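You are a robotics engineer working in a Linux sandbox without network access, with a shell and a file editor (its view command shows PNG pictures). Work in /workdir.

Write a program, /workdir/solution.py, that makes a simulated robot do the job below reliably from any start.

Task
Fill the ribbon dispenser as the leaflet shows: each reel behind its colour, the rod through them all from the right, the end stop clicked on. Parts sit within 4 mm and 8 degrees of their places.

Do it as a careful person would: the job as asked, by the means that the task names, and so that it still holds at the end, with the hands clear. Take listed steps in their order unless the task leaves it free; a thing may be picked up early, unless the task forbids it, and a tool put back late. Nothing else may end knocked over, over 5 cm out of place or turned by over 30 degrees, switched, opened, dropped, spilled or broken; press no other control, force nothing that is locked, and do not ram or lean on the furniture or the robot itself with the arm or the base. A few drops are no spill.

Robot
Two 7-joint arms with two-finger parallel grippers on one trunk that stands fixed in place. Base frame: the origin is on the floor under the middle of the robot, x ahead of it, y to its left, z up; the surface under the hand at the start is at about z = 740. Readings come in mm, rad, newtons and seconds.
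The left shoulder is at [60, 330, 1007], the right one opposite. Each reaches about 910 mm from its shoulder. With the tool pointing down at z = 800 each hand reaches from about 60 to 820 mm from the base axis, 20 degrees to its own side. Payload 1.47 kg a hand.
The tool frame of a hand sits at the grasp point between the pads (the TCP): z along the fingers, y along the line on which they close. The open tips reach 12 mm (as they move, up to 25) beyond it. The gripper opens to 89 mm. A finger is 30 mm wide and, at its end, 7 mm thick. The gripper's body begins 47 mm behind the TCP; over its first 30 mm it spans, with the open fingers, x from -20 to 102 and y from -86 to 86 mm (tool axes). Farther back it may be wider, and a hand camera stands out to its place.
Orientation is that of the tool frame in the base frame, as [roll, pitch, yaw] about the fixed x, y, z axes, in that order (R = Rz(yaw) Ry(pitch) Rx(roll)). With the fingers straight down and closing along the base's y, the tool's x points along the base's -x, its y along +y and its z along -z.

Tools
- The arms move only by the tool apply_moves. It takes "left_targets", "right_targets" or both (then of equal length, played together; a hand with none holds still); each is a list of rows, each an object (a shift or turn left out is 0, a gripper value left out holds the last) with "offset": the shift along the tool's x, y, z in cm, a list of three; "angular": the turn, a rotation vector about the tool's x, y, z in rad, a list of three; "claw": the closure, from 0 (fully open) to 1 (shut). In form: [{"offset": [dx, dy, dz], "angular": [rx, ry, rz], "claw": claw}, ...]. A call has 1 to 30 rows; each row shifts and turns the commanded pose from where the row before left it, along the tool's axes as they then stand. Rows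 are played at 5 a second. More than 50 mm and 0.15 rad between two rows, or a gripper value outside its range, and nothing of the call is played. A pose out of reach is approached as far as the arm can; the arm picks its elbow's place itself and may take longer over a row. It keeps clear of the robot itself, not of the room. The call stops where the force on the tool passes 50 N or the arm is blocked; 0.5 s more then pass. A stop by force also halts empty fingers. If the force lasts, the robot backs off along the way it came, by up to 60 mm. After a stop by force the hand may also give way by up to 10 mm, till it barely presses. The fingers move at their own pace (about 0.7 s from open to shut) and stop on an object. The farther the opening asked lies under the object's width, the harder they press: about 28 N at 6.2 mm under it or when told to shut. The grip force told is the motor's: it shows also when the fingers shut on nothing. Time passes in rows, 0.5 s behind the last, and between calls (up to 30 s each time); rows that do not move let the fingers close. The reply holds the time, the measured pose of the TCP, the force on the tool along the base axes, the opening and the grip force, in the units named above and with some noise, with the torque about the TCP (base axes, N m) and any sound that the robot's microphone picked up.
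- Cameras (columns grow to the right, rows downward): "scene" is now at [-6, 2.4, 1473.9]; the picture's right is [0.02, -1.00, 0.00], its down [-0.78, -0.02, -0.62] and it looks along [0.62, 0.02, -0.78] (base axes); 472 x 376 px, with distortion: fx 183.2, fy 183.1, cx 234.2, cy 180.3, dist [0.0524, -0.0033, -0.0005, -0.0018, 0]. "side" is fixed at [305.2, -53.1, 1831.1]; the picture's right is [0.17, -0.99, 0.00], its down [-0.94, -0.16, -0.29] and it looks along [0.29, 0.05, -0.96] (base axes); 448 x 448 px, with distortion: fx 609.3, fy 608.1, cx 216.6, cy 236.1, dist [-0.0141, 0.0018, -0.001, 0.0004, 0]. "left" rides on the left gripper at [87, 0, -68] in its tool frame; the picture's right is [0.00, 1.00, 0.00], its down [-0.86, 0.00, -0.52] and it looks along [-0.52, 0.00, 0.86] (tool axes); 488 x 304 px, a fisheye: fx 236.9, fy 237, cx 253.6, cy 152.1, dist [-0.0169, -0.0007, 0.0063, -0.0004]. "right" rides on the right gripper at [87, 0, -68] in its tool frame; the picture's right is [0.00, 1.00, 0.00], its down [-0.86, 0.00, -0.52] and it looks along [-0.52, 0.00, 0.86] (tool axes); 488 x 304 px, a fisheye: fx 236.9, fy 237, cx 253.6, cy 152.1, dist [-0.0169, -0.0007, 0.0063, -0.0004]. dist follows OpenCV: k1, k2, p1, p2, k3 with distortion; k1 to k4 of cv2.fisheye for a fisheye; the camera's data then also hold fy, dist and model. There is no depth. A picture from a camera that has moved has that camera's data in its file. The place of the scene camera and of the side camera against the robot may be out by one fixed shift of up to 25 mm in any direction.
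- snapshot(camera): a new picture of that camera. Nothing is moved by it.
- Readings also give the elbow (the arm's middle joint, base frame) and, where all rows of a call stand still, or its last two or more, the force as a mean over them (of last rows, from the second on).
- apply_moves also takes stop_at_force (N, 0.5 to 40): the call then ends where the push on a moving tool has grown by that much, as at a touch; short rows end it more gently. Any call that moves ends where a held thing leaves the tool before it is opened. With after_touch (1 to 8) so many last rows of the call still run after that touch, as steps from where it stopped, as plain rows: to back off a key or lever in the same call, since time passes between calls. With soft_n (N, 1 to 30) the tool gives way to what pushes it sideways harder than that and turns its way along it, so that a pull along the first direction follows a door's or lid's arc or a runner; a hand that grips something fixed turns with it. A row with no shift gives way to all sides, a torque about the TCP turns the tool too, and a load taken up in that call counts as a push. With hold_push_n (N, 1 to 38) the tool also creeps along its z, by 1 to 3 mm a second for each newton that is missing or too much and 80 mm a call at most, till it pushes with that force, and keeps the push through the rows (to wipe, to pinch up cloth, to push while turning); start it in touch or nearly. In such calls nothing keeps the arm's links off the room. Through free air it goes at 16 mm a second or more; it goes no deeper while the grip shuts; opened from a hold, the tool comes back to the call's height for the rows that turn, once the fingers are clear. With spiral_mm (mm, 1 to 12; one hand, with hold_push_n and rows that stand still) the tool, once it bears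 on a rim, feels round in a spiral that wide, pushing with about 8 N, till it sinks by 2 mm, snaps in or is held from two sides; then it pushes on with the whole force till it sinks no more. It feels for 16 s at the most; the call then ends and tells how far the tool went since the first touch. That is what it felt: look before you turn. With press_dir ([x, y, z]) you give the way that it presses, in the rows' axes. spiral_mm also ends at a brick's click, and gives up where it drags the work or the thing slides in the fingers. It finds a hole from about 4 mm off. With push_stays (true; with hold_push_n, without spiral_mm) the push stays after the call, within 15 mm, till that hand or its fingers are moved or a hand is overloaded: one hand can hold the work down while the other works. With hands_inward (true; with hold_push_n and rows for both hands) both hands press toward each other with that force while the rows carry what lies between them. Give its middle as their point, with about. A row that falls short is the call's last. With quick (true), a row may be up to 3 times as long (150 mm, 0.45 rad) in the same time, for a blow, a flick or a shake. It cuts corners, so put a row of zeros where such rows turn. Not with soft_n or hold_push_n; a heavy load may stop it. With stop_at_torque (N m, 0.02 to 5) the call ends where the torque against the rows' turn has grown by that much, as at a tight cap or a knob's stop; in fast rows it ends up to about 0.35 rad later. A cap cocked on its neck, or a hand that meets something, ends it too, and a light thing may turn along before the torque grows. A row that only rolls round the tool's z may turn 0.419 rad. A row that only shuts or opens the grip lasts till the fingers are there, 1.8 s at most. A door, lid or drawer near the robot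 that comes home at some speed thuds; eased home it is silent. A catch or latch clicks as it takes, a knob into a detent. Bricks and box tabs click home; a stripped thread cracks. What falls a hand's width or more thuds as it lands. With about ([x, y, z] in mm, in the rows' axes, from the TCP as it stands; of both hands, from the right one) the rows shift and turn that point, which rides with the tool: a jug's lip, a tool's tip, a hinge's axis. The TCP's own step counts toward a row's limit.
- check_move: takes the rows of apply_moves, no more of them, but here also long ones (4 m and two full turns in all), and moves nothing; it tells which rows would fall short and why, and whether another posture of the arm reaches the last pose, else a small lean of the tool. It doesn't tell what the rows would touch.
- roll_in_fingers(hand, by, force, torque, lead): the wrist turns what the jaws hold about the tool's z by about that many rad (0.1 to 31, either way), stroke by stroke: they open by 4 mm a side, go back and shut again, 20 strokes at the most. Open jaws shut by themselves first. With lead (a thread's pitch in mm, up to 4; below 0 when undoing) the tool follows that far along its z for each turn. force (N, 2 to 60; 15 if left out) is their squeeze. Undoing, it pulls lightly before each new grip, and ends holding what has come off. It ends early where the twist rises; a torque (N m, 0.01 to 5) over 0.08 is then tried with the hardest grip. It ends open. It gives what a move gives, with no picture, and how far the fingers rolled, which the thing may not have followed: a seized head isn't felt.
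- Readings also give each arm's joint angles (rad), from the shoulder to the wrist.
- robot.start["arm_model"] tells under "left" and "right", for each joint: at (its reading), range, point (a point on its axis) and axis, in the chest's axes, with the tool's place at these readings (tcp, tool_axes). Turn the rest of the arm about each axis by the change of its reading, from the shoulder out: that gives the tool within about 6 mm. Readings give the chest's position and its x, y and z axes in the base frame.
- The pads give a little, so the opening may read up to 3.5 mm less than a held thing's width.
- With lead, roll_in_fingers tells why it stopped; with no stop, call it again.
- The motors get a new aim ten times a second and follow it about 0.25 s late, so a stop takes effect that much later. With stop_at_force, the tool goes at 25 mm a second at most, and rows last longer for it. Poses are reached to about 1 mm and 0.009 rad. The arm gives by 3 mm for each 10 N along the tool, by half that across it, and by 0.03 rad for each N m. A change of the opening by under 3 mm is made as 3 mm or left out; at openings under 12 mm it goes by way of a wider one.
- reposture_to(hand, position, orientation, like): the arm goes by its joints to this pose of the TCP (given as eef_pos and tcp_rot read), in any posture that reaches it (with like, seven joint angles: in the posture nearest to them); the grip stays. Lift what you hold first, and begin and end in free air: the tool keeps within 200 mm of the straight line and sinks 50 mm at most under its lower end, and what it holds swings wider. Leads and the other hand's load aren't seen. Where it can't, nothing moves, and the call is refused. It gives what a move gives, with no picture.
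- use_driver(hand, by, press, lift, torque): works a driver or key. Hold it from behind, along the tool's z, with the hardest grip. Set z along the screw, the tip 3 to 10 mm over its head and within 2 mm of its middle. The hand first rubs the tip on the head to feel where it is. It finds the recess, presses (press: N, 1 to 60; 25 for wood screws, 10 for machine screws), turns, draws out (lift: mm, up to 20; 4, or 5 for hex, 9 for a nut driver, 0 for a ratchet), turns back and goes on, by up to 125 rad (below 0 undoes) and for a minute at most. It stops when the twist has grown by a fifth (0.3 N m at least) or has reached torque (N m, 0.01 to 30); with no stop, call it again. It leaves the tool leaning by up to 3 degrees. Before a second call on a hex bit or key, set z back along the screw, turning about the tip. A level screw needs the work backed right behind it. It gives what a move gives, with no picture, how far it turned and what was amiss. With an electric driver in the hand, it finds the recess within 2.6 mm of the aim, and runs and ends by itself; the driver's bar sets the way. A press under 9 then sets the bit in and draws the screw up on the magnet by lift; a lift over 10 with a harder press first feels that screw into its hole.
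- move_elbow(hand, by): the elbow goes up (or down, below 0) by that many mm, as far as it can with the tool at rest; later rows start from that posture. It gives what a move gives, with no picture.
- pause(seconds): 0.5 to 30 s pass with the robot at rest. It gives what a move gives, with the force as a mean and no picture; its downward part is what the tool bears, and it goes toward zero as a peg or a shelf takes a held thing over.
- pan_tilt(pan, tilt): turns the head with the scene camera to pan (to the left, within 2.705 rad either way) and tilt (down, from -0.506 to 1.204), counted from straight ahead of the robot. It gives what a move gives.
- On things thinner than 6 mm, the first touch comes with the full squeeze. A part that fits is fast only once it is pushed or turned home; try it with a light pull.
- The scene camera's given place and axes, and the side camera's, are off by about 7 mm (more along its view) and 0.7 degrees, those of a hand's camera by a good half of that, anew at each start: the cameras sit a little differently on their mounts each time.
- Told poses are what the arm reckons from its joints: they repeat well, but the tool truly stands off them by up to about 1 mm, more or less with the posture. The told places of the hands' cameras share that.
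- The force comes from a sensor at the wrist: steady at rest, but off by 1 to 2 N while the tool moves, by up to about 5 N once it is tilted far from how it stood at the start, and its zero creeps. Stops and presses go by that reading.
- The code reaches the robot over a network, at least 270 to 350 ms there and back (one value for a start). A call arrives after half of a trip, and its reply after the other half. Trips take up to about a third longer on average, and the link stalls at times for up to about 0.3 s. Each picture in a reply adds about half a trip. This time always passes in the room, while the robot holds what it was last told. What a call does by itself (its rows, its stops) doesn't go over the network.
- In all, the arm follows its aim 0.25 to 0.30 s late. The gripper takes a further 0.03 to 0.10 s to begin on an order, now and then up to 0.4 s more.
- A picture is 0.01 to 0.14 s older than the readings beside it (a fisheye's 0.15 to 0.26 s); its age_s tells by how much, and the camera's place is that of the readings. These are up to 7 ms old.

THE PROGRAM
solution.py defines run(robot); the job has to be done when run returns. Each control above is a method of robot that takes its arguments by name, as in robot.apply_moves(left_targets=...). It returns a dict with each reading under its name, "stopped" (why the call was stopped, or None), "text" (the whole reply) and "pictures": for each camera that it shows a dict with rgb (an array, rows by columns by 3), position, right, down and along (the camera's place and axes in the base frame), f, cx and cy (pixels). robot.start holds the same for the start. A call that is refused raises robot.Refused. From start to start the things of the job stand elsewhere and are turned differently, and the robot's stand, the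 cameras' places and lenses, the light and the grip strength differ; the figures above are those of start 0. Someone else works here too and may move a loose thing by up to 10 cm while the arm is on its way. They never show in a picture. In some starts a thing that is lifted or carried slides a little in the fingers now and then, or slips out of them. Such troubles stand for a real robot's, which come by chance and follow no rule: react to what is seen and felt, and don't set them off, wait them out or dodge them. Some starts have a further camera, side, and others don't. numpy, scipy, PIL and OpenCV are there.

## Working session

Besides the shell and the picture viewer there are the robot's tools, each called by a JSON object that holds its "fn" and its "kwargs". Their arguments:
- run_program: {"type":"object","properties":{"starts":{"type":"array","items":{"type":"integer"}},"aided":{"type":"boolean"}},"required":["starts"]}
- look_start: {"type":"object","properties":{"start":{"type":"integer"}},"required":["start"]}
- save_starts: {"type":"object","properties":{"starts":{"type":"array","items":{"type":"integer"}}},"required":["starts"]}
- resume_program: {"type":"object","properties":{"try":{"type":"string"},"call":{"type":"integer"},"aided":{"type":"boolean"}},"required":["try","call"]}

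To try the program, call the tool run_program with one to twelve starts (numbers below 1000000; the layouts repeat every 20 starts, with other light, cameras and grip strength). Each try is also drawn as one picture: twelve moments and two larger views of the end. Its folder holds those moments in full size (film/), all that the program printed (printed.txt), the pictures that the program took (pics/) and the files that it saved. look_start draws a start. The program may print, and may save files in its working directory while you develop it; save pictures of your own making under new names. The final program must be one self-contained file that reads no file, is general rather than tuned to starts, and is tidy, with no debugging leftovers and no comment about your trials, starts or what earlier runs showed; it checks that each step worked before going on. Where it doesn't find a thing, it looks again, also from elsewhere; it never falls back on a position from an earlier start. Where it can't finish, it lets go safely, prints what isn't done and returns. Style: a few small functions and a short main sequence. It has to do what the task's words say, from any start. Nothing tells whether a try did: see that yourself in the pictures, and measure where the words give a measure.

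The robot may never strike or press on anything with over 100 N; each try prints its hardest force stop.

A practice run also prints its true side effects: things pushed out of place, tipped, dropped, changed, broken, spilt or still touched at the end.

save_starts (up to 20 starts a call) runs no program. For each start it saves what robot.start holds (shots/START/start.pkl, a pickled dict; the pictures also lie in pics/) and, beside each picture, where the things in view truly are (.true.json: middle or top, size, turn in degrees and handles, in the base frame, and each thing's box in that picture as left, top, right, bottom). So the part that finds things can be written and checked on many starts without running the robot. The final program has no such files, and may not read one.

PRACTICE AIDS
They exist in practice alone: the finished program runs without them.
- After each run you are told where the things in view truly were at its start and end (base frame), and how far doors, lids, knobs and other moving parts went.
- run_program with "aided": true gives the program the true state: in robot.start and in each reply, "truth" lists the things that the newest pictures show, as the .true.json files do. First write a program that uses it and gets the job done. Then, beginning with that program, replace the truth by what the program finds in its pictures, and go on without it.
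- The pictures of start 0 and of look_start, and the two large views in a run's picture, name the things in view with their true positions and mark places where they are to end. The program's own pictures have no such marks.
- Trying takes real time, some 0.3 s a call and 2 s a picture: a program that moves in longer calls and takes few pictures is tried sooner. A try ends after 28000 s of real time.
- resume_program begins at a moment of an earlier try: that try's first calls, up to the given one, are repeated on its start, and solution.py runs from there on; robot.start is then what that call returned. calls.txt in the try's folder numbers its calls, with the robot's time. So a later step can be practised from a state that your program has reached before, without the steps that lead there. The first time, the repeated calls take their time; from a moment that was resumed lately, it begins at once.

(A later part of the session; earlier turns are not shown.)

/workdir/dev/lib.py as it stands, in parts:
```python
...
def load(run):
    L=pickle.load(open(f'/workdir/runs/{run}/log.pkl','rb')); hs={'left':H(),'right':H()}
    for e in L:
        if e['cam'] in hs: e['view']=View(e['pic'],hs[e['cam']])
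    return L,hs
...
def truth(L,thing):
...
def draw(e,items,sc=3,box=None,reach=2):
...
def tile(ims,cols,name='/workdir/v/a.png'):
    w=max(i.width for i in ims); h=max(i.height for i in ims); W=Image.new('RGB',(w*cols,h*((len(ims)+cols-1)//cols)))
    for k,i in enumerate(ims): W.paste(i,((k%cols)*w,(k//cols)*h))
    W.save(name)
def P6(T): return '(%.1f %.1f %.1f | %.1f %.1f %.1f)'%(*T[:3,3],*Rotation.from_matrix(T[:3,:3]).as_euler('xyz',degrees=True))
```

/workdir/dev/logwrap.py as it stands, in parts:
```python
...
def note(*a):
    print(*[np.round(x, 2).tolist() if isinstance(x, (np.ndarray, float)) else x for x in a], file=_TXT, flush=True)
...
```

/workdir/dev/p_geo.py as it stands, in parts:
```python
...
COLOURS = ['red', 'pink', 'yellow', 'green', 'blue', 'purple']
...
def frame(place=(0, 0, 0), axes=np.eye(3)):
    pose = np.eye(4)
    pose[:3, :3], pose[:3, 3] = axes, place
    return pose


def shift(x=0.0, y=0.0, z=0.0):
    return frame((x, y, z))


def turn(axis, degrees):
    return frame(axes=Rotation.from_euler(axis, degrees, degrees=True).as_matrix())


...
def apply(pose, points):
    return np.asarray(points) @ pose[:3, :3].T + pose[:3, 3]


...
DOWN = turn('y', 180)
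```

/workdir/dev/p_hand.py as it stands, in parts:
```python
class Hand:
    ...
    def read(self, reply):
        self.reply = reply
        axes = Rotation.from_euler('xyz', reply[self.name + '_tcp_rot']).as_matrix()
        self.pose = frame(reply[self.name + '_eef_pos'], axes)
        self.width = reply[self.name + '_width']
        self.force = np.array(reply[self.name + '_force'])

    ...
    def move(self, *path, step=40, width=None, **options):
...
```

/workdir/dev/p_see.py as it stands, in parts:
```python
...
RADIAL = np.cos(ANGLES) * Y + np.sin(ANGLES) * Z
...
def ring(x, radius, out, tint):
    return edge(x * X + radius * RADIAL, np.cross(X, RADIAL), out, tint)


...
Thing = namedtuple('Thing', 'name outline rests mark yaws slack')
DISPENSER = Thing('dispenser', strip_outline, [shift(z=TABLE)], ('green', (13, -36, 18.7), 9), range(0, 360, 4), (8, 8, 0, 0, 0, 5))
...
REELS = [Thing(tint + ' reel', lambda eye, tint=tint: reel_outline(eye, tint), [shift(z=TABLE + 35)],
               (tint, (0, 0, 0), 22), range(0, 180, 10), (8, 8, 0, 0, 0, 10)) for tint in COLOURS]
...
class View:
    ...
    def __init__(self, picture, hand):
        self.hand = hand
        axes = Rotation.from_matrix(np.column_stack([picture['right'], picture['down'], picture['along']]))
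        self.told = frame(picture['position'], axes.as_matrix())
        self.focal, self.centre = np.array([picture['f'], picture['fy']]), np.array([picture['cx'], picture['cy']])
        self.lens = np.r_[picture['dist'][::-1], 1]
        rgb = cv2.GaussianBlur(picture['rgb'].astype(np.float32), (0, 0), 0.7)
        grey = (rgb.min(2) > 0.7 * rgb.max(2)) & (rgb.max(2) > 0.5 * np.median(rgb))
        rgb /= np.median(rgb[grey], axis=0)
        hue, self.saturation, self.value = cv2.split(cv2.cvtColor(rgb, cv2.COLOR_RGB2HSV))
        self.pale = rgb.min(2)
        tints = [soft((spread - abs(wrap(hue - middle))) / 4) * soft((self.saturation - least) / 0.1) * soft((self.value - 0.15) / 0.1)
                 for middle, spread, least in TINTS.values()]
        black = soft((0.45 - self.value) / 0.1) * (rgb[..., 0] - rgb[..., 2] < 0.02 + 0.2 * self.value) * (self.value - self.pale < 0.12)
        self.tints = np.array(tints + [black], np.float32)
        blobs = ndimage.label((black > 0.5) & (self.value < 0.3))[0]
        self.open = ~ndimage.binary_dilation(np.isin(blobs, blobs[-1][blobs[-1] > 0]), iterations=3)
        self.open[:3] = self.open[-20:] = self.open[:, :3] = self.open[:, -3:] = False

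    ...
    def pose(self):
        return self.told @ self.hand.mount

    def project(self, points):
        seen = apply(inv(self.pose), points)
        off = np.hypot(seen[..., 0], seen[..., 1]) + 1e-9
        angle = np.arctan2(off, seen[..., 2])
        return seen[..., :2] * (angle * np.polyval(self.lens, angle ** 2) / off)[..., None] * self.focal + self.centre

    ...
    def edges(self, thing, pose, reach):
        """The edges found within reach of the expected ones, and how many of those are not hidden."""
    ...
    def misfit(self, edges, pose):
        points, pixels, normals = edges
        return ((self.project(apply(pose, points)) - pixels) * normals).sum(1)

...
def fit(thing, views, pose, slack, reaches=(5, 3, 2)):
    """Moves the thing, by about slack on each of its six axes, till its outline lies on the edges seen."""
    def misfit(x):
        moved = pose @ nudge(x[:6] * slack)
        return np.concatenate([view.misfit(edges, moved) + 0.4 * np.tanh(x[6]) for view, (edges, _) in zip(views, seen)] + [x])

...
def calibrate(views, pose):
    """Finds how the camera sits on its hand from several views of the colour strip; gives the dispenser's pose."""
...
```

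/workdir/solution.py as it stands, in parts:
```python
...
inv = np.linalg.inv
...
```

View /workdir/v/a.png

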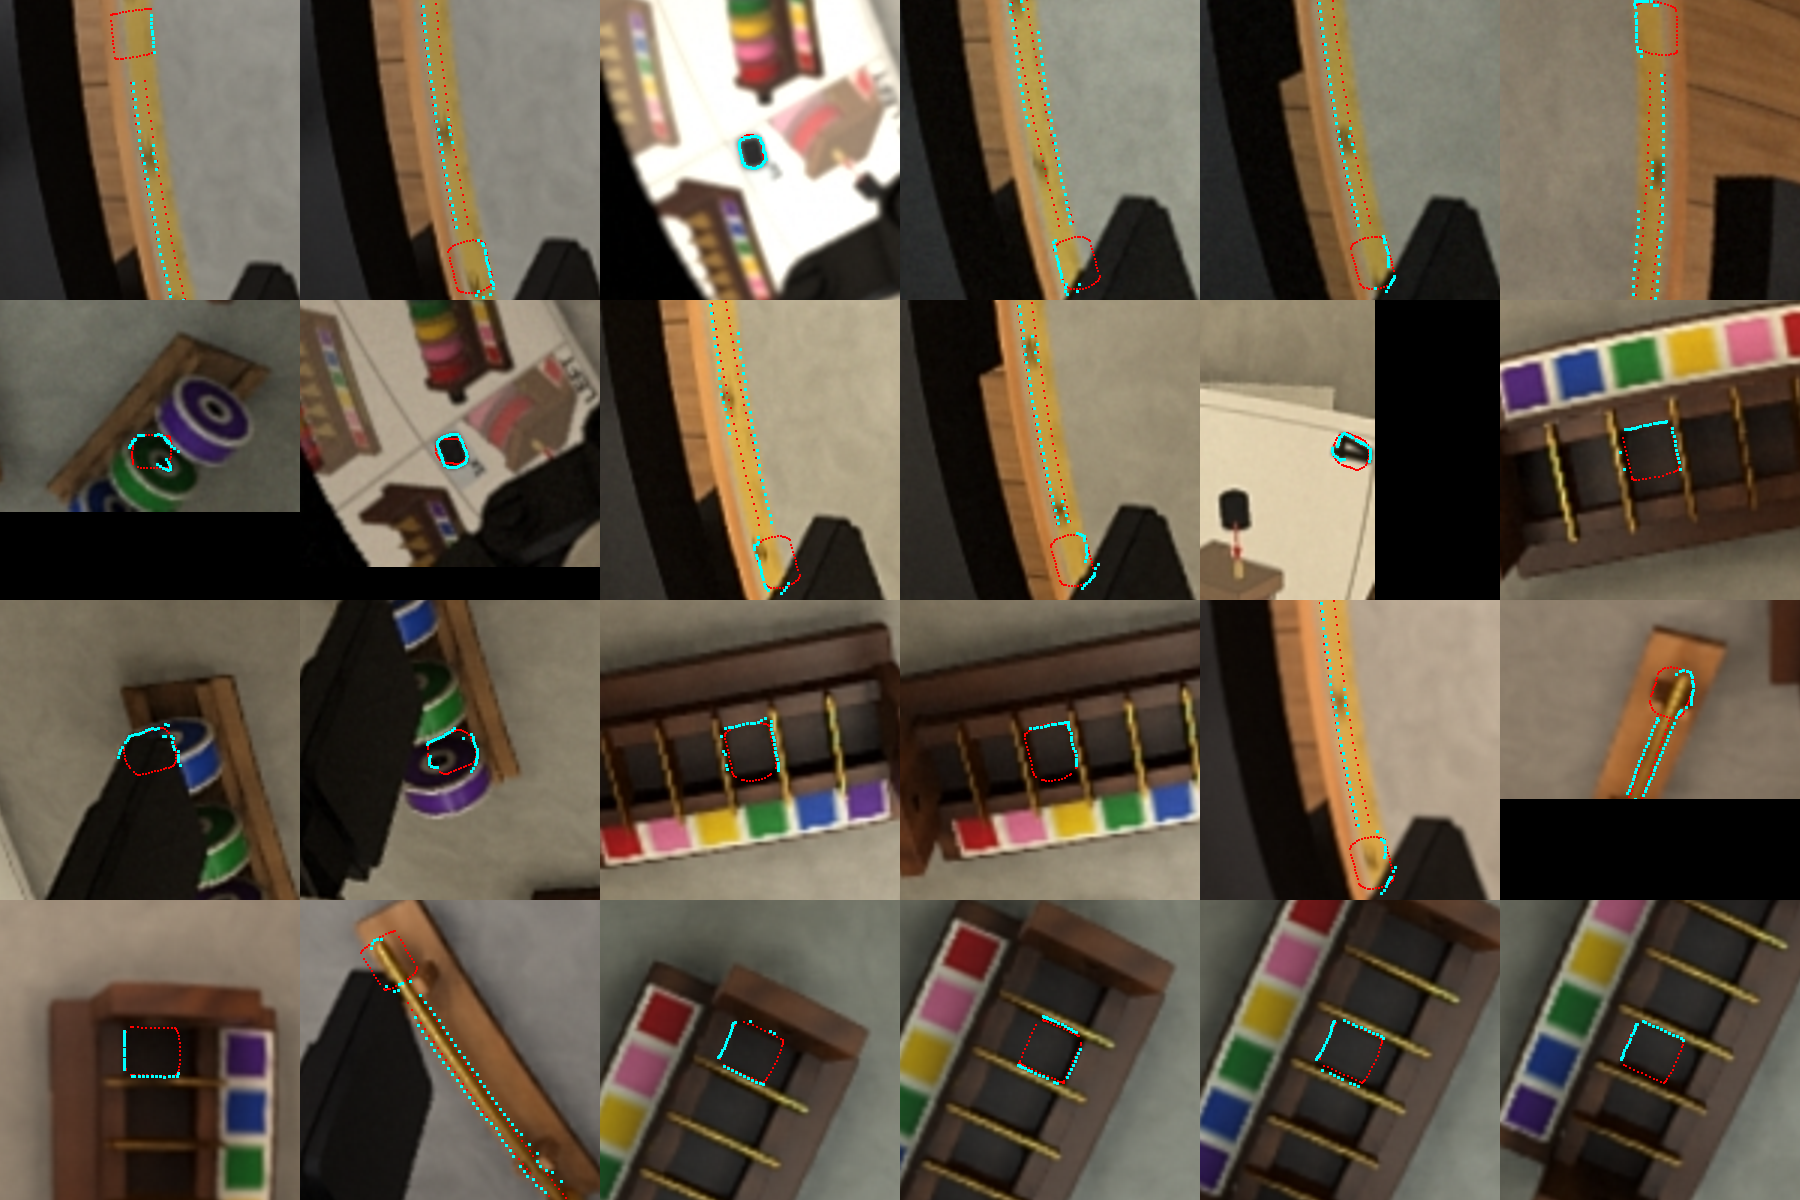

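```bash
cd /workdir/dev; grep -E "seat dz|^(red|pink|yellow|green|blue|purple) " ../runs/005_start8/trace.txt ../runs/005_start19/trace.txt | cut -c20-75 | paste - - ; cat > t7.py <<'E'
from lib import *
def rect(e,T,x,sc=16,r=14,c=(8,60),gain=3):
    ys,zs=np.meshgrid(np.arange(-r,r,1/sc)+c[0],np.arange(r,-r,-1/sc)+c[1])
    px=e['view'].project(apply(T,np.stack([0*ys+x,ys,zs],-1))).astype(np.float32)
    a=cv2.remap(e['pic']['rgb'],px[...,0],px[...,1],cv2.INTER_CUBIC).astype(float); a=a/np.percentile(a.max(2),70)*200
    I=Image.fromarray(a.clip(0,255).astype(np.uint8)); d=ImageDraw.Draw(I); m=r*sc
    d.ellipse([m-4.5*sc,m-4.5*sc,m+4.5*sc,m+4.5*sc],outline=(0,255,255)); d.line([m-8,m,m+8,m],fill=(0,255,255)); d.line([m,m-8,m,m+8],fill=(0,255,255)); return I
ims=[]
for run in ('005_start8','005_start19'):
    L,hs=load(run); T=truth(L,DISPENSER); D={}
    for h,idx in (('left',[6,7,8,9]),('right',[37,38,39,40])): D[h]=calibrate([L[i]['view'] for i in idx],T)[0]
    for i,k in ((15,0),(18,0),(27,0),(46,5),(49,5),(55,4),(58,4),(58,5)):
        e=L[i]; f=fit(DISPENSER,[e['view']],D[e['cam']],(3,3,0,0,0,2)); s='%s %-14s D %s %.2f/%d'%(run[4:],e['tag'],P6(inv(D[e['cam']])@f.pose),f.support,f.count)
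        if 'placed' in e['tag']:
            g=fit(REELS[k],[e['view']],f.pose@shift((k-2.5)*26,8,58),(3,3,3,0,3,3)); s+=' reel %s %.2f'%(P6(inv(f.pose)@g.pose),g.support)
        else:
            l=e['last']; h=e['cam']; tcp=frame(l[h+'_eef_pos'],Rotation.from_euler('xyz',l[h+'_tcp_rot']).as_matrix())
            g=fit(REELS[k],[e['view']],tcp@DOWN@shift(4 if k in(0,5) else -4,0,-14),(5,2,5,0,5,3),(10,5,3,2)); s+=' held %s %.2f'%(P6(inv(tcp@DOWN)@g.pose),g.support)
        print(s)
    for i,x in ((16,-88.5),(17,-88.5),(47,88.5),(56,88.5)): ims.append(rect(L[i],D[L[i]['cam']],x))
tile(ims,4)
E
python3 t7.py
```

```text
trace.txt:seat dz 28.0	trace.txt:red (-65.8 7.9 58.0 | 0.00 0.00 -88.00) {'name
trace.txt:seat dz -2.7	trace.txt:pink (-254.0 -73.5 35.0 | 0.00 0.00 118.00) {'
trace.txt:seat dz -2.2	trace.txt:yellow (-209.3 -42.5 35.0 | 0.00 0.00 -56.00) 
trace.txt:seat dz 27.4	trace.txt:purple (65.7 8.2 58.0 | 0.00 0.00 -90.00) {'na
trace.txt:seat dz 23.5	trace.txt:blue (41.6 11.7 71.0 | 0.00 0.00 -125.00) {'na
trace.txt:seat dz 18.7	trace.txt:green (16.5 -0.9 70.0 | 0.00 0.00 132.00) {'na
/trace.txt:seat dz 27.8	/trace.txt:red (-63.7 6.9 58.0 | 0.00 0.00 90.00) {'name
/trace.txt:seat dz -3.1	/trace.txt:pink (-263.5 -196.7 36.0 | 0.00 0.00 65.00) {
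/trace.txt:seat dz -3.6	/trace.txt:yellow (-219.7 -159.8 35.0 | 0.00 0.00 128.00
/trace.txt:seat dz 27.5	/trace.txt:purple (66.0 7.9 58.0 | 0.00 0.00 -90.00) {'n
/trace.txt:seat dz -2.3	/trace.txt:blue (37.4 8.5 58.0 | 0.00 0.00 -90.00) {'nam
/trace.txt:seat dz 16.8	/trace.txt:green (216.8 133.4 35.0 | 0.00 0.00 -72.00) {
start8 above red      D (-0.3 0.1 0.0 | 0.0 0.0 0.2) 0.47/45 held (2.7 -1.7 -13.5 | -0.0 -0.4 0.9) 0.78
start8 placed red     D (0.4 1.0 0.0 | 0.0 0.0 -0.0) 0.88/84 reel (-63.8 7.6 58.7 | 0.1 -4.0 -1.7) 0.33
start8 placed pink    D (0.5 0.5 0.0 | 0.0 0.0 -0.0) 0.86/83 reel (-64.0 7.7 57.9 | 0.0 -3.1 -0.8) 0.75
start8 above purple   D (0.2 -0.2 0.0 | 0.0 0.0 0.0) 0.48/46 held (4.2 0.4 -12.7 | -0.0 -0.8 0.6) 0.82
start8 placed purple  D (0.3 -0.0 0.0 | 0.0 0.0 -0.0) 0.96/92 reel (64.6 8.2 57.6 | 0.0 3.6 0.1) 0.30
start8 above blue     D (0.0 -0.9 0.0 | 0.0 0.0 0.0) 0.54/52 held (-5.8 0.4 -12.5 | -0.1 -0.6 19.4) 0.83
start8 placed blue    D (0.8 -0.3 0.0 | 0.0 0.0 0.4) 0.93/89 reel (38.9 12.2 69.0 | -0.3 19.6 -1.8) 0.94
start8 placed blue    D (0.8 -0.3 0.0 | 0.0 0.0 0.4) 0.93/89 reel (64.7 6.8 58.2 | 0.1 5.0 1.3) 0.84
start19 above red      D (-0.1 0.1 0.0 | 0.0 0.0 -0.0) 0.45/43 held (0.6 -0.5 -13.1 | 0.0 -0.7 -0.4) 0.72
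start19 placed red     D (-0.0 -0.1 0.0 | 0.0 0.0 -0.0) 0.84/81 reel (-64.1 8.0 59.5 | -0.0 -1.3 0.0) 0.30
start19 placed pink    D (-0.0 0.1 0.0 | 0.0 0.0 -0.0) 0.86/83 reel (-59.6 7.3 52.3 | 0.0 -4.3 -0.2) 0.88
start19 above purple   D (-0.5 0.2 0.0 | 0.0 0.0 -0.2) 0.47/45 held (3.2 0.4 -12.3 | 0.0 -0.0 -0.3) 0.90
start19 placed purple  D (-0.2 -0.1 0.0 | 0.0 0.0 -0.0) 0.89/85 reel (64.0 8.4 58.2 | -0.0 4.2 -0.6) 0.27
start19 above blue     D (-0.4 0.0 0.0 | 0.0 0.0 -0.1) 0.59/57 held (-3.7 0.5 -11.9 | -0.0 -0.5 0.5) 0.90
start19 placed blue    D (-1.1 -0.5 0.0 | 0.0 0.0 -0.1) 0.93/89 reel (35.4 8.2 58.2 | 0.0 3.7 0.4) 0.32
start19 placed blue    D (-1.1 -0.5 0.0 | 0.0 0.0 -0.1) 0.93/89 reel (64.7 8.4 58.2 | -0.0 3.7 -0.1) 0.75
```

View /workdir/v/a.png

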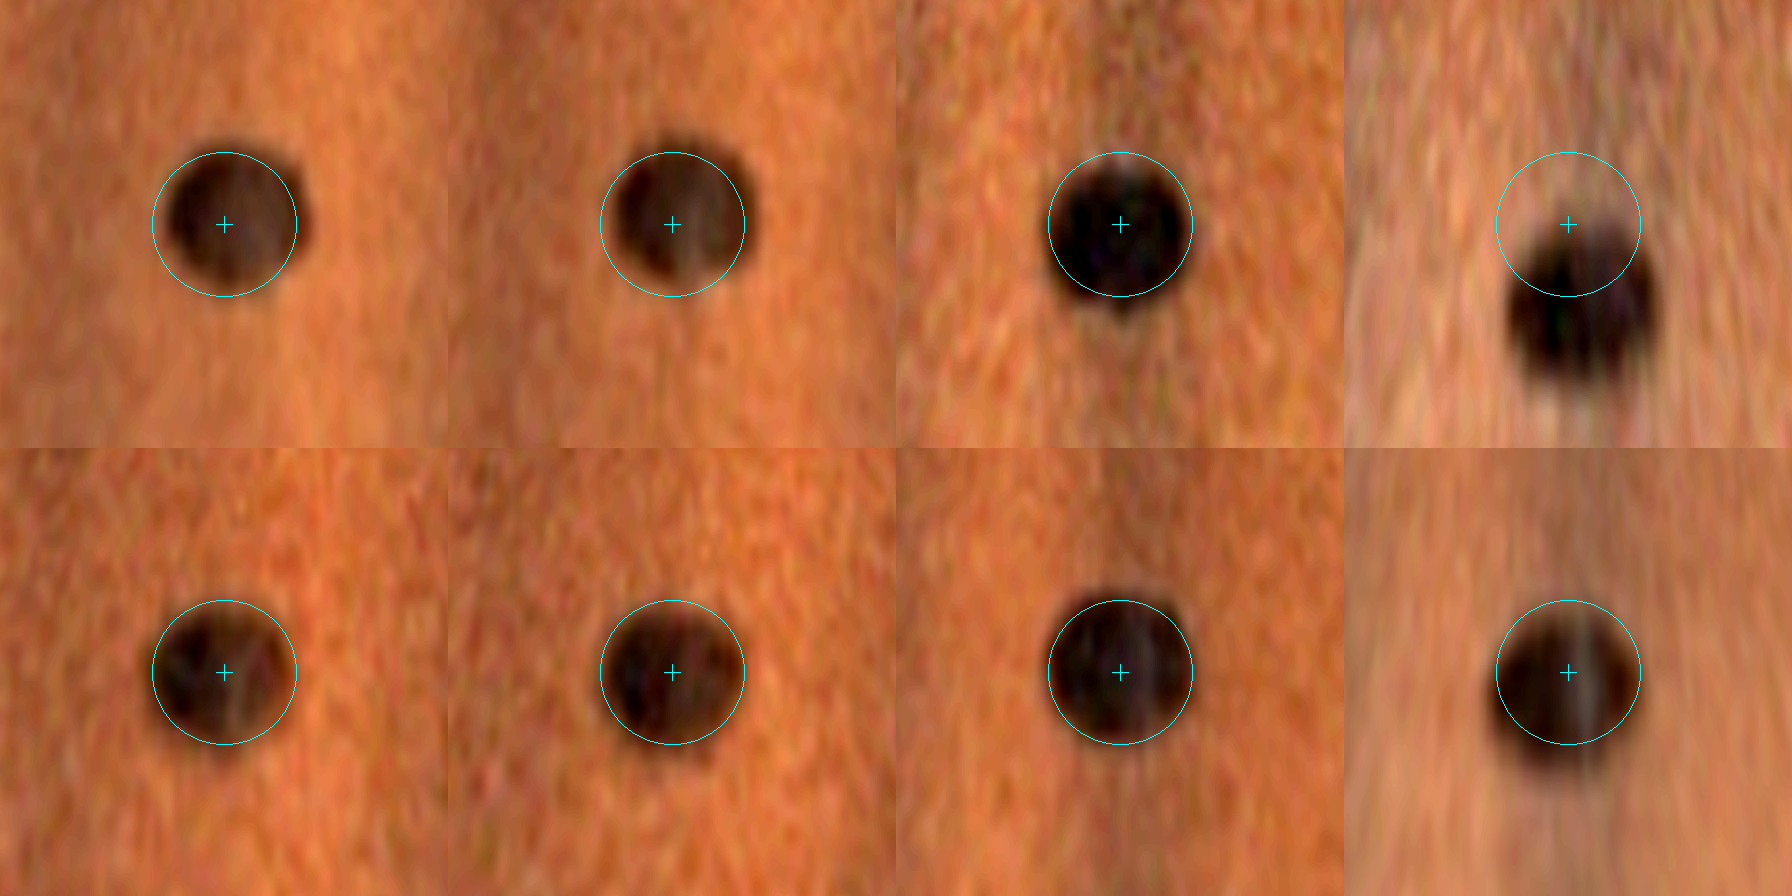

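```bash
cd /workdir/dev; cat > t8.py <<'E'
from lib import *
def circ(v,T,x,r,sg,tint,reach=2):
    th=Thing('c',lambda eye:[ring(x,r,sg*RADIAL,tint)],0,0,0,0); return v.edges(th,T,reach)[0]
for run in ('005_start8','005_start19'):
    L,hs=load(run); T=truth(L,DISPENSER); D={}
    for h,idx in (('left',[6,7,8,9]),('right',[37,38,39,40])): D[h]=calibrate([L[i]['view'] for i in idx],T)[0]
    for k,idx in ((0,[10,11,12]),(5,[41,42,43])):
        th=REELS[k]; V=[L[i]['view'] for i in idx]; P=truth(L,th)
        f=fit(th,V,P,(3,3,3,0,0,3)); print(run,th.name,P6(P),'multi',P6(f.pose),round(f.support,2))
        for v in V:
            g=fit(th,[v],f.pose,(5,5,5,0,0,3)); eye=apply(inv(f.pose),v.pose[:3,3]); end=np.sign(eye[0]); out=[]
            for r,sg in ((24,1),(11,-1)):
                pts,px,n=circ(v,f.pose,end*10,r,sg,COLOURS[k])
                def res(q): return v.misfit((pts*[1,q[0]/r,q[0]/r]+[0,q[1],q[2]],px,n),f.pose)
                out.append(least_squares(res,[r,0,0],loss='cauchy',f_scale=.3).x.round(2))
            print('    single',P6(inv(f.pose)@g.pose),round(g.support,2),eye.round(),*out)
ims=[draw(L[i],[(REELS[5],f.pose)],5,(700,700)) for i in (42,43)]
e=L[46]; l=e['last']; h='right'; tcp=frame(l[h+'_eef_pos'],Rotation.from_euler('xyz',l[h+'_tcp_rot']).as_matrix())
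g=fit(REELS[5],[e['view']],tcp@DOWN@shift(4,0,-14),(5,2,5,0,5,3),(10,5,3,2)); ims.append(draw(e,[(REELS[5],g.pose)],5,(700,700)))
tile(ims,3)
E
python3 t8.py
```

```text
005_start8 red reel (572.0 228.0 775.0 | 0.0 0.0 102.0) multi (572.1 228.2 775.3 | 0.0 0.0 103.0) 0.64
    single (-0.5 0.0 -0.0 | 0.0 0.0 0.1) 0.93 [ 92.  -0. 189.] [2.373e+01 1.000e-02 1.290e+00] [11.03  0.    1.1 ]
    single (0.6 0.0 0.3 | 0.0 0.0 0.0) 0.78 [ 91.   0. 123.] [ 2.422e+01  1.000e-02 -6.100e-01] [11.15  0.04 -0.64]
    single (1.6 0.0 1.1 | 0.0 0.0 0.0) 0.59 [93.  0. 79.] [24.54  0.04 -0.4 ] [11.16  0.08 -0.37]
005_start8 purple reel (674.0 -203.0 775.0 | 0.0 0.0 54.0) multi (674.4 -202.6 775.1 | 0.0 0.0 54.4) 0.61
    single (0.5 0.2 -0.2 | 0.0 0.0 -0.2) 0.73 [-93.   1. 194.] [23.76  0.2   0.81] [11.1   0.25  0.25]
    single (-0.5 -0.1 0.5 | 0.0 0.0 0.1) 0.66 [-92.   2. 129.] [24.1  -0.12 -0.27] [11.27 -0.13 -0.3 ]
    single (-1.2 0.1 1.0 | 0.0 0.0 0.2) 0.57 [-93.   3.  84.] [24.33  0.07 -0.24] [11.26  0.05 -0.29]
005_start19 red reel (642.0 215.0 775.0 | 0.0 0.0 100.0) multi (641.7 216.6 775.0 | 0.0 0.0 99.6) 0.53
    single (-0.7 -0.1 0.2 | 0.0 0.0 0.1) 0.91 [ 87.   3. 192.] [23.39 -0.04  2.31] [11.14 -0.16  1.56]
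    single (0.6 -0.1 -0.1 | 0.0 0.0 -0.1) 0.79 [ 88.   3. 127.] [24.05 -0.11 -1.07] [11.21 -0.07 -1.13]
    single (1.2 0.2 1.1 | 0.0 0.0 -0.2) 0.63 [89.  1. 82.] [24.39  0.13 -0.22] [11.23  0.14 -0.2 ]
005_start19 purple reel (692.0 -200.0 775.0 | 0.0 0.0 81.0) multi (692.0 -199.5 775.3 | 0.0 0.0 80.4) 0.39
    single (0.1 0.0 1.0 | 0.0 0.0 0.3) 0.41 [-90.   0. 190.] [23.38 -0.71  0.31] [10.86 -0.44  1.21]
    single (-0.8 -0.2 0.7 | 0.0 0.0 0.4) 0.5 [-90.   0. 125.] [24.24 -0.29 -0.6 ] [11.32 -0.31 -0.58]
    single (-1.0 0.3 0.7 | 0.0 0.0 0.1) 0.46 [-90.   1.  80.] [24.42  0.25 -0.34] [11.26  0.23 -0.33]
```

View /workdir/v/a.png

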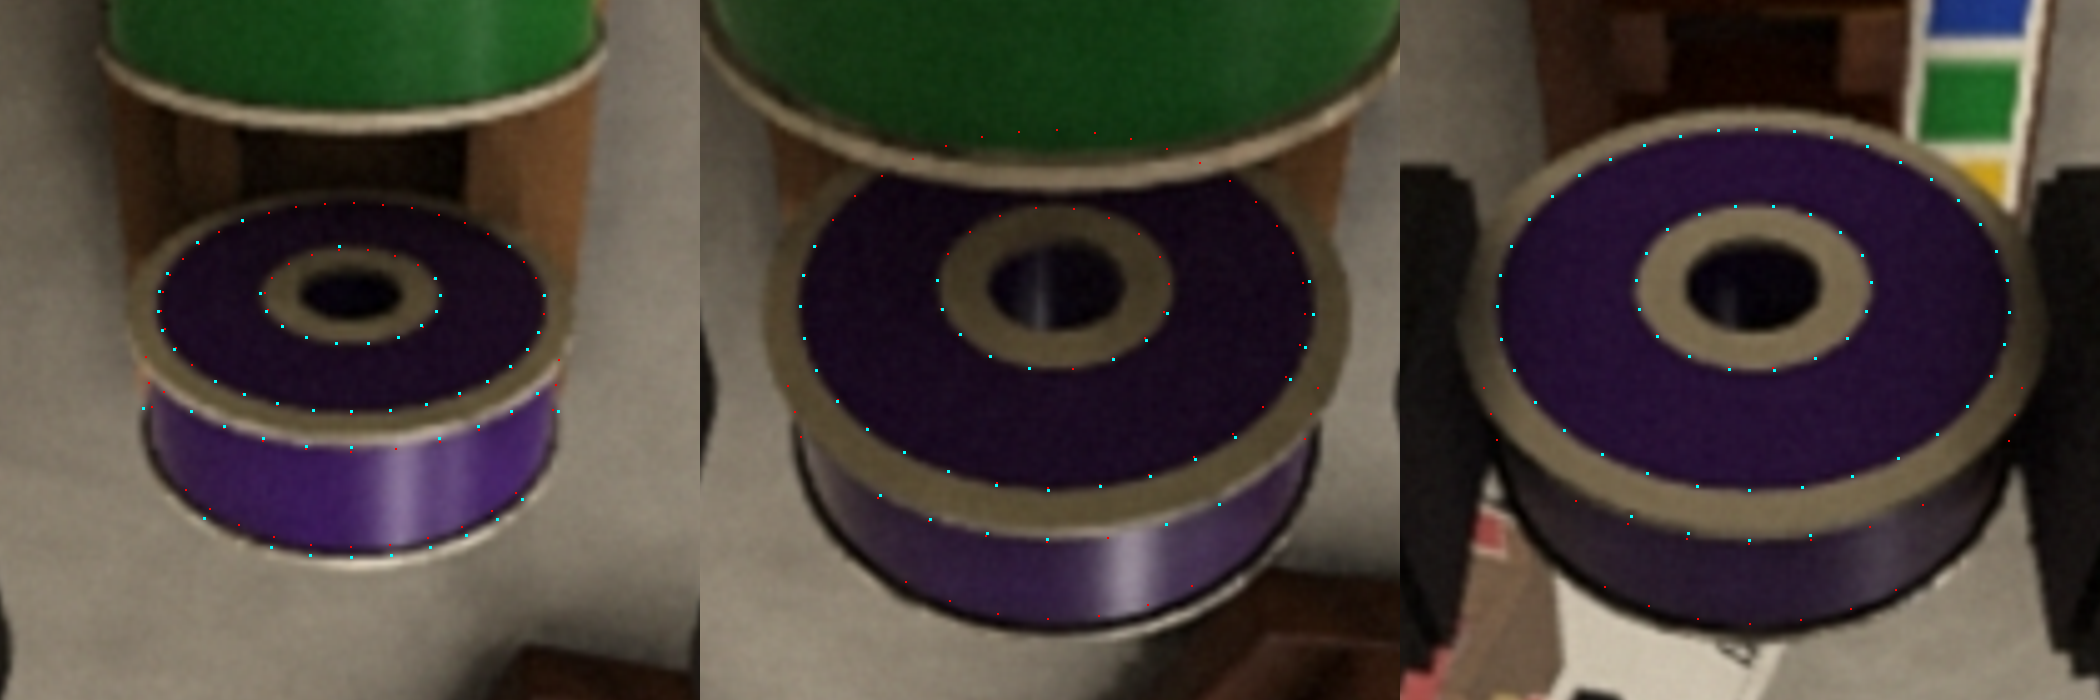

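```bash
cd /workdir/dev; sed -i 's/soft((self.value - 0.15) \/ 0.1)/soft((self.value - 0.08) \/ 0.04)/' p_see.py; cat > t9.py <<'E'
from lib import *
data=[];poses=[]
for run in ('005_start8','005_start19'):
    L,hs=load(run); T=truth(L,DISPENSER); D={}
    for h,idx in (('left',[6,7,8,9]),('right',[37,38,39,40])): D[h]=calibrate([L[i]['view'] for i in idx],T)[0]
    for k,idx in ((0,[10,11,12]),(5,[41,42,43])):
        th=REELS[k]; V=[L[i]['view'] for i in idx]; P=fit(th,V,truth(L,th),(3,3,0,0,0,3)).pose; poses.append(P); tint=COLOURS[k]
        for v in V:
            eye=apply(inv(P),v.pose[:3,3]); end=np.sign(eye[0])
            for kind,x,r,out in ((0,end*10.3,24.3,RADIAL),(1,end*10.3,11.2,-RADIAL),(2,end*8,28,end*X),(3,-end*8,28,-end*X)):
                t=Thing('c',lambda eye:[ring(x,r,out,tint)[(RADIAL@eye>r+0.3*norm(eye))|(kind<2)]],0,0,0,0)
                data.append((len(poses)-1,v,kind,end,r,v.edges(t,P,2)[0]))
def res(q,split=False):
    xf,r1,r2,xn,xfar=q[:5]; o=[]
    for j,v,kind,end,r,(pts,px,n) in data:
        p=pts*[0,1,1]*[r1,r2,28,28][kind]/r+end*X*[xf,xf,xn,-xfar][kind]; a=q[5+4*j:9+4*j]
        o.append(v.misfit((p,px,n),poses[j]@shift(a[0],a[1])@turn('z',a[2]))+a[3])
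    return o if split else np.concatenate(o+[[(xn-xfar)*30]])
s=least_squares(res,np.r_[10,24,11,8,8,np.zeros(16)],loss='cauchy',f_scale=.3); print(s.x.round(2))
for d,r in zip(data,res(s.x,True)):
    if d[2]==0: print()
    print('%d:%d %.2f+-%.2f'%(d[2],len(r),np.median(r) if len(r) else 0,r.std() if len(r) else 0),end='   ')
E
python3 t9.py
```

```text
[ 1.007e+01  2.457e+01  1.087e+01  8.610e+00  8.610e+00  2.400e-01
  8.000e-02 -7.000e-02 -4.000e-01 -1.200e-01  2.000e-02  1.000e-01
 -5.500e-01  1.800e-01  1.300e-01 -9.000e-02 -5.400e-01 -1.200e-01
  1.300e-01  2.600e-01 -4.900e-01]

0:36 0.37+-0.65   1:36 -0.43+-0.64   2:11 0.62+-0.14   3:13 0.36+-0.37   
0:36 0.06+-0.24   1:36 -0.09+-0.17   2:10 -0.25+-0.20   3:11 0.81+-0.23   
0:25 -0.25+-0.14   1:28 0.14+-0.16   2:5 -0.66+-0.33   3:5 1.81+-0.80   
0:27 0.13+-0.53   1:27 -0.18+-0.26   2:10 0.17+-0.14   3:13 0.05+-0.17   
0:28 0.15+-0.18   1:32 -0.14+-0.18   2:10 -0.07+-0.12   3:11 -0.22+-0.25   
0:26 0.04+-0.15   1:30 0.08+-0.16   2:5 -0.15+-0.18   3:3 -0.41+-0.07   
0:36 0.47+-1.02   1:35 -0.38+-0.88   2:11 1.01+-0.10   3:13 -0.08+-0.38   
0:36 0.15+-0.59   1:36 -0.24+-0.47   2:10 -0.76+-0.12   3:11 1.33+-0.29   
0:29 -0.00+-0.38   1:36 0.08+-0.18   2:3 -0.11+-0.11   3:1 1.74+-0.00   
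0:5 -0.04+-0.07   1:13 0.23+-0.27   2:11 0.33+-0.11   3:13 -0.23+-0.19   
0:24 0.20+-0.39   1:24 -0.18+-0.42   2:9 -0.22+-0.17   3:11 -0.18+-0.22   
0:21 -0.01+-0.41   1:18 0.03+-0.34   2:5 0.11+-0.26   3:3 -0.58+-0.04   
```

```bash
cd /workdir/dev; cat > t10.py <<'E'
from lib import *
L,hs=load('005_start19'); print(L[10]['read'].keys(), {k:v for k,v in L[10]['pic'].items() if k!='rgb'})
for i in [0,1,2,6,7,8,9,10,11,12,13,14,15,16,41,42,43,46,74,75]:
    e=L[i]; l=e['last']; h=e['cam']; tcp=frame(l[h+'_eef_pos'],Rotation.from_euler('xyz',l[h+'_tcp_rot']).as_matrix())
    print(i,e['tag'],P6(inv(tcp)@e['view'].told),e['pic'].get('age_s'))
E
python3 t10.py
```

```text
dict_keys(['stopped', 'text', 'taken', 'truth']) {'position': array([625.1, 303. , 968.3]), 'right': array([0.985 , 0.1728, 0.002 ]), 'down': array([ 0.1472, -0.8447,  0.5147]), 'along': array([ 0.0907, -0.5067, -0.8574]), 'f': 236.9, 'cx': 253.6, 'cy': 152.1, 'fy': 237.0, 'dist': array([-0.0169, -0.0007,  0.0063, -0.0004]), 'model': 'fisheye', 'age_s': 0.163}
0 survey (87.2 0.4 -68.5 | -31.2 0.0 90.1) 0.172
1 survey (87.7 -0.2 -68.2 | -31.3 0.0 90.1) 0.18
2 survey (87.0 -0.2 -68.3 | -31.2 0.1 90.1) 0.187
6 cal (87.1 -0.7 -68.8 | -31.2 0.1 90.0) 0.169
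7 cal (86.6 -0.5 -68.1 | -31.1 -0.0 90.0) 0.17
8 cal (87.0 0.3 -68.5 | -31.2 -0.0 90.1) 0.181
9 cal (86.7 -0.7 -68.2 | -31.1 0.0 90.0) 0.179
10 hover red (87.0 0.3 -68.2 | -31.1 0.0 90.0) 0.163
11 near red (87.8 -0.3 -67.1 | -31.1 0.0 90.0) 0.194
12 around red (87.6 0.5 -68.5 | -31.1 0.0 90.0) 0.173
13 grip red (87.2 0.3 -68.4 | -31.1 0.0 90.0) 0.167
14 lifted red (86.5 -0.7 -68.2 | -31.1 0.1 89.9) 0.168
15 above red (87.6 -0.1 -68.4 | -31.1 0.0 90.1) 0.163
16 enter red (87.3 -0.2 -68.5 | -31.1 0.0 90.1) 0.191
41 hover purple (87.4 -0.5 -68.7 | -31.0 -0.1 90.1) 0.173
42 near purple (86.5 -0.3 -67.9 | -31.1 -0.0 90.0) 0.18
43 around purple (86.0 -0.1 -67.7 | -31.1 0.0 90.0) 0.175
46 above purple (85.7 -0.4 -68.3 | -31.1 -0.0 89.8) 0.152
74 rod view (87.6 -0.3 -70.2 | -31.1 0.1 90.0) 0.181
75 rod view (87.5 -0.3 -68.1 | -31.1 -0.1 90.1) 0.192
```

```bash
cd /workdir; cat > dev/e5.py <<'E'
def run(robot):
    h = Hand(robot, 'left')
    P = shift(500, 200, 950) @ turn('z', -90) @ DOWN
    h.read(robot.reposture_to(hand=h.name, position=P[:3, 3].tolist(), orientation=Rotation.from_matrix(P[:3, :3]).as_euler('xyz').tolist(), like=[0.2, 0, -0.1, 1.9, 0.25, 1.2, 1.57])); h.aim = h.pose
    def watch(G):
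        o = [h.pose[:3, 3] - G[:3, 3]]; rr = [Rotation.from_matrix(h.pose[:3, :3] @ G[:3, :3].T).as_rotvec() * 1000]
        for i in range(4):
            p = robot._r.snapshot(camera='left')['pictures']['left']; o.append(p['position'] - apply(G, [87, 0, -68.3]))
        for i in range(3):
            h.read(robot._r.pause(seconds=0.5)); o.append(h.pose[:3, 3] - G[:3, 3]); rr.append(Rotation.from_matrix(h.pose[:3, :3] @ G[:3, :3].T).as_rotvec() * 1000)
        note('W', ' '.join('(%.1f %.1f %.1f)' % tuple(x) for x in o), 'R', ' '.join('(%.1f %.1f %.1f)' % tuple(x) for x in (rr[0], rr[-1])))
    for G in (shift(z=-70) @ P, shift(100, 0, -70) @ P, shift(100, -150, 0) @ P @ turn('z', 20), P):
        h.move(G); watch(G)
    for G in (shift(z=-70) @ P, shift(100, 0, -70) @ P):
        h.move(G, G, G); watch(G)
    for d in range(1, 13):
        Q = shift(0.3 * d, 0.3 * d, 0.3 * d) @ G; h.move(Q); watch(G)
    for d in range(1, 9):
        G2 = Q @ turn('z', 0.15 * d) @ turn('y', 0.15 * d); h.move(G2); watch(Q)
E
cat dev/p_geo.py dev/p_hand.py dev/e5.py dev/logwrap.py > solution.py
```

```text
(no output)
```

{"fn": "run_program", "kwargs": {"starts": [19]}}

```text
start 19: the program ran to its end; ended at 189 s after 209 calls; force stops 0; side effects: none; picture: runs/006_start19/film.png
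truly, at the start (base frame, mm): ribbon dispenser middle [667.0, 0.0, 780.0], turned -118.0 degrees; pink satin reel middle [624.0, 324.0, 775.0], turned 99.0 degrees; yellow satin reel middle [633.0, 270.0, 775.0], turned 100.0 degrees; red satin reel middle [642.0, 215.0, 775.0], turned 100.0 degrees; purple satin reel middle [692.0, -200.0, 775.0], turned 81.0 degrees; green satin reel middle [683.0, -254.0, 775.0], turned 81.0 degrees; blue satin reel middle [674.0, -308.0, 775.0], turned 81.0 degrees; dispenser rod middle [572.0, -311.0, 768.0], turned -2.0 degrees; end stop middle [478.0, 128.0, 759.0], turned -155.0 degrees; notions box middle [380.0, -672.0, 800.0], turned 180.0 degrees; notions box middle [380.0, 672.0, 800.0], turned 0.0 degrees; paper bag pack middle [645.0, 610.0, 755.0], turned -88.0 degrees; tissue paper pack middle [645.0, -610.0, 752.0], turned -93.0 degrees
truly, at the end (base frame, mm): ribbon dispenser middle [667.0, 0.0, 780.0], turned -118.0 degrees; pink satin reel middle [624.0, 324.0, 775.0], turned 99.0 degrees; yellow satin reel middle [633.0, 270.0, 775.0], turned 100.0 degrees; red satin reel middle [642.0, 215.0, 775.0], turned 100.0 degrees; purple satin reel middle [692.0, -200.0, 775.0], turned 81.0 degrees; green satin reel middle [683.0, -254.0, 775.0], turned 81.0 degrees; blue satin reel middle [674.0, -308.0, 775.0], turned 81.0 degrees; dispenser rod middle [572.0, -311.0, 768.0], turned -2.0 degrees; end stop middle [478.0, 128.0, 759.0], turned -155.0 degrees; reel holder middle [633.0, 270.0, 746.0], turned -80.0 degrees; cap rest middle [479.0, 129.0, 746.0], turned -65.0 degrees; notions box middle [380.0, -672.0, 800.0], turned 180.0 degrees; leaflet middle [899.0, 11.0, 873.0], turned -81.0 degrees;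 tissue paper pack middle [645.0, -610.0, 752.0], turned -93.0 degrees; paper bag pack middle [645.0, 610.0, 755.0], turned -88.0 degrees
```

```bash
cd /workdir; grep "^W" runs/006_start19/trace.txt
```

```text
W (0.1 -1.0 0.3) (0.5 -0.6 0.5) (0.5 -0.5 0.4) (0.5 -0.5 0.4) (0.5 -0.5 0.4) (0.1 -0.8 0.3) (0.1 -0.9 0.3) (0.1 -0.8 0.3) R (-0.0 -3.6 -4.8) (-0.0 -1.6 -4.8)
W (0.2 -0.9 0.6) (0.7 -0.7 0.9) (0.5 -0.7 1.0) (0.5 -0.7 1.0) (0.6 -0.7 1.0) (0.0 -0.8 0.8) (0.0 -0.8 0.8) (0.0 -0.8 0.8) R (0.0 0.4 -4.8) (-0.0 -1.6 -4.8)
W (-0.4 -0.3 0.8) (-0.5 -0.6 1.2) (-0.7 -0.8 1.2) (-0.6 -0.7 1.2) (-0.6 -0.7 1.2) (-0.7 -1.0 0.9) (-0.7 -1.0 0.9) (-0.7 -1.0 0.9) R (0.6 -4.1 -6.7) (-1.2 -3.4 -5.7)
W (-0.8 -0.2 0.6) (0.6 -0.1 0.5) (0.7 0.0 0.8) (0.7 0.0 0.8) (0.7 0.0 0.8) (-0.1 -0.6 0.6) (-0.1 -0.6 0.6) (-0.1 -0.6 0.6) R (-4.0 -0.6 -4.8) (-2.0 1.6 -6.8)
W (-0.1 -0.3 0.7) (0.3 0.1 0.6) (0.4 0.1 0.8) (0.4 0.0 0.7) (0.4 0.0 0.7) (-0.1 -0.3 0.8) (-0.1 -0.3 0.8) (-0.1 -0.3 0.8) R (-0.0 -0.4 -4.8) (-0.0 -0.4 -4.8)
W (-0.4 -0.5 0.5) (0.0 -0.5 0.9) (0.0 -0.5 1.0) (0.0 -0.5 1.0) (0.0 -0.5 0.9) (-0.5 -0.5 0.5) (-0.5 -0.5 0.5) (-0.5 -0.5 0.5) R (-0.0 -0.4 -4.8) (-0.0 -0.4 -4.8)
W (0.6 -0.7 1.6) (1.1 -0.2 1.5) (1.0 -0.2 1.6) (1.1 -0.2 1.6) (1.1 -0.2 1.6) (0.5 -0.7 1.5) (0.5 -0.7 1.5) (0.5 -0.7 1.5) R (-0.0 -0.4 -4.8) (-0.0 -0.4 -4.8)
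W (0.5 -0.7 1.5) (1.1 -0.2 1.6) (1.1 -0.2 1.6) (1.1 -0.2 1.6) (1.1 -0.2 1.6) (0.5 -0.7 1.5) (0.5 -0.7 1.5) (0.5 -0.7 1.5) R (-0.0 -0.4 -4.8) (-0.0 -0.4 -4.8)
W (0.5 -0.7 1.5) (1.1 -0.1 1.6) (1.1 -0.1 1.6) (1.1 -0.1 1.6) (1.1 -0.1 1.6) (0.5 -0.7 1.5) (0.5 -0.7 1.5) (0.5 -0.7 1.5) R (-0.0 -0.4 -4.8) (-0.0 -0.4 -4.8)
W (1.9 0.4 2.6) (1.9 0.7 2.6) (1.9 0.7 2.7) (1.9 0.7 2.7) (1.9 0.7 2.7) (1.8 0.3 2.5) (1.8 0.3 2.5) (1.8 0.3 2.5) R (-0.0 -0.4 -4.8) (-0.0 -0.4 -4.8)
W (1.8 0.3 2.5) (1.9 0.7 2.7) (1.9 0.7 2.7) (1.9 0.7 2.7) (1.9 0.7 2.7) (1.8 0.2 2.5) (1.8 0.3 2.5) (1.8 0.3 2.5) R (-0.0 -0.4 -4.8) (-0.0 -0.4 -4.8)
W (1.8 0.3 2.5) (1.9 0.7 2.7) (1.9 0.7 2.7) (1.9 0.7 2.7) (1.9 0.7 2.7) (1.8 0.3 2.5) (1.8 0.3 2.5) (1.8 0.3 2.5) R (-0.0 -0.4 -4.8) (-0.0 -0.4 -4.8)
W (2.5 1.7 3.8) (1.9 1.3 2.8) (2.0 1.3 2.9) (2.0 1.3 2.9) (2.0 1.3 2.9) (1.5 1.2 2.9) (1.5 1.2 2.9) (1.5 1.2 2.9) R (-0.0 -0.4 -4.8) (-0.0 -0.4 -4.8)
W (2.6 1.1 2.8) (3.3 1.4 2.9) (3.2 1.4 3.0) (3.2 1.4 3.0) (3.2 1.4 3.0) (2.6 1.1 2.8) (2.6 1.1 2.8) (2.6 1.1 2.8) R (-0.0 -0.4 -4.8) (-0.0 -0.4 -4.8)
W (2.7 1.3 4.0) (3.2 1.4 4.0) (3.1 1.4 3.9) (3.1 1.4 3.9) (3.1 1.4 3.9) (2.7 1.4 3.9) (2.7 1.4 3.9) (2.7 1.4 3.9) R (-0.0 -0.4 -4.8) (-0.0 -0.4 -4.8)
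W (2.6 2.4 3.8) (3.1 2.4 4.1) (3.1 2.4 4.1) (3.1 2.4 4.1) (3.1 2.4 4.1) (2.6 2.2 3.8) (2.6 2.2 3.8) (2.6 2.2 3.8) R (-0.0 -0.4 -4.8) (-0.0 -0.4 -4.8)
W (2.6 2.2 3.8) (3.1 2.4 4.1) (3.1 2.4 4.1) (3.1 2.4 4.1) (3.1 2.4 4.1) (2.6 2.2 3.8) (2.6 2.3 3.8) (2.6 2.2 3.8) R (-0.0 -0.4 -4.8) (-0.0 -0.4 -4.8)
W (3.4 2.3 4.2) (3.9 2.4 5.2) (4.0 2.4 5.2) (3.9 2.4 5.1) (3.9 2.4 5.1) (3.5 2.2 4.7) (3.5 2.2 4.7) (3.5 2.2 4.7) R (-0.0 -0.4 -4.8) (-0.0 -0.4 -4.8)
W (-0.1 -1.4 1.1) (0.3 -1.2 1.5) (0.3 -1.2 1.5) (0.3 -1.2 1.5) (0.3 -1.2 1.5) (-0.1 -1.4 1.1) (-0.1 -1.4 1.1) (-0.1 -1.4 1.1) R (-0.0 -0.4 -4.8) (-0.0 -0.4 -4.8)
W (-0.1 -1.4 1.1) (0.3 -1.2 1.5) (0.3 -1.2 1.5) (0.3 -1.2 1.5) (0.3 -1.2 1.5) (-0.1 -1.4 1.1) (-0.1 -1.4 1.1) (-0.1 -1.4 1.1) R (-0.0 -0.4 -4.8) (-0.0 -0.4 -4.8)
W (-0.2 -1.3 1.0) (1.3 -1.4 2.2) (1.3 -1.4 2.3) (1.3 -1.5 2.3) (1.3 -1.5 2.2) (-0.2 -1.2 1.1) (-0.2 -1.2 1.1) (-0.2 -1.2 1.1) R (9.0 -0.7 -13.8) (9.0 -0.7 -13.8)
W (-0.2 -1.2 1.1) (1.3 -1.5 2.3) (1.3 -1.5 2.3) (1.3 -1.5 2.3) (1.3 -1.4 2.3) (-0.2 -1.2 1.1) (-0.2 -1.2 1.1) (-0.2 -1.2 1.1) R (9.0 -0.7 -13.8) (9.0 -0.7 -13.8)
W (-0.2 -1.2 1.1) (1.3 -1.4 2.2) (1.3 -1.5 2.3) (1.3 -1.5 2.2) (1.3 -1.4 2.3) (-0.2 -1.2 1.1) (-0.2 -1.2 1.1) (-0.2 -1.2 1.1) R (9.0 -0.7 -13.8) (9.0 -0.7 -13.8)
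W (-0.2 -1.2 1.1) (2.1 -2.3 2.9) (2.0 -2.3 2.9) (2.0 -2.3 2.9) (2.0 -2.3 2.9) (-0.2 -1.3 1.1) (-0.2 -1.3 1.1) (-0.2 -1.3 1.1) R (17.0 1.4 -22.8) (17.0 1.4 -22.8)
W (-0.2 -1.3 1.1) (2.0 -2.3 2.9) (2.0 -2.3 2.9) (2.0 -2.3 2.9) (2.0 -2.3 2.9) (-0.2 -1.3 1.1) (-0.2 -1.3 1.1) (-0.2 -1.3 1.1) R (17.0 1.4 -22.8) (17.0 1.4 -22.8)
W (-0.2 -1.3 1.1) (2.0 -2.3 2.9) (2.0 -2.3 2.9) (2.0 -2.3 2.9) (2.0 -2.3 2.9) (-0.2 -1.3 1.1) (-0.2 -1.3 1.1) (-0.2 -1.3 1.1) R (17.0 1.4 -22.8) (17.0 1.4 -22.8)
```

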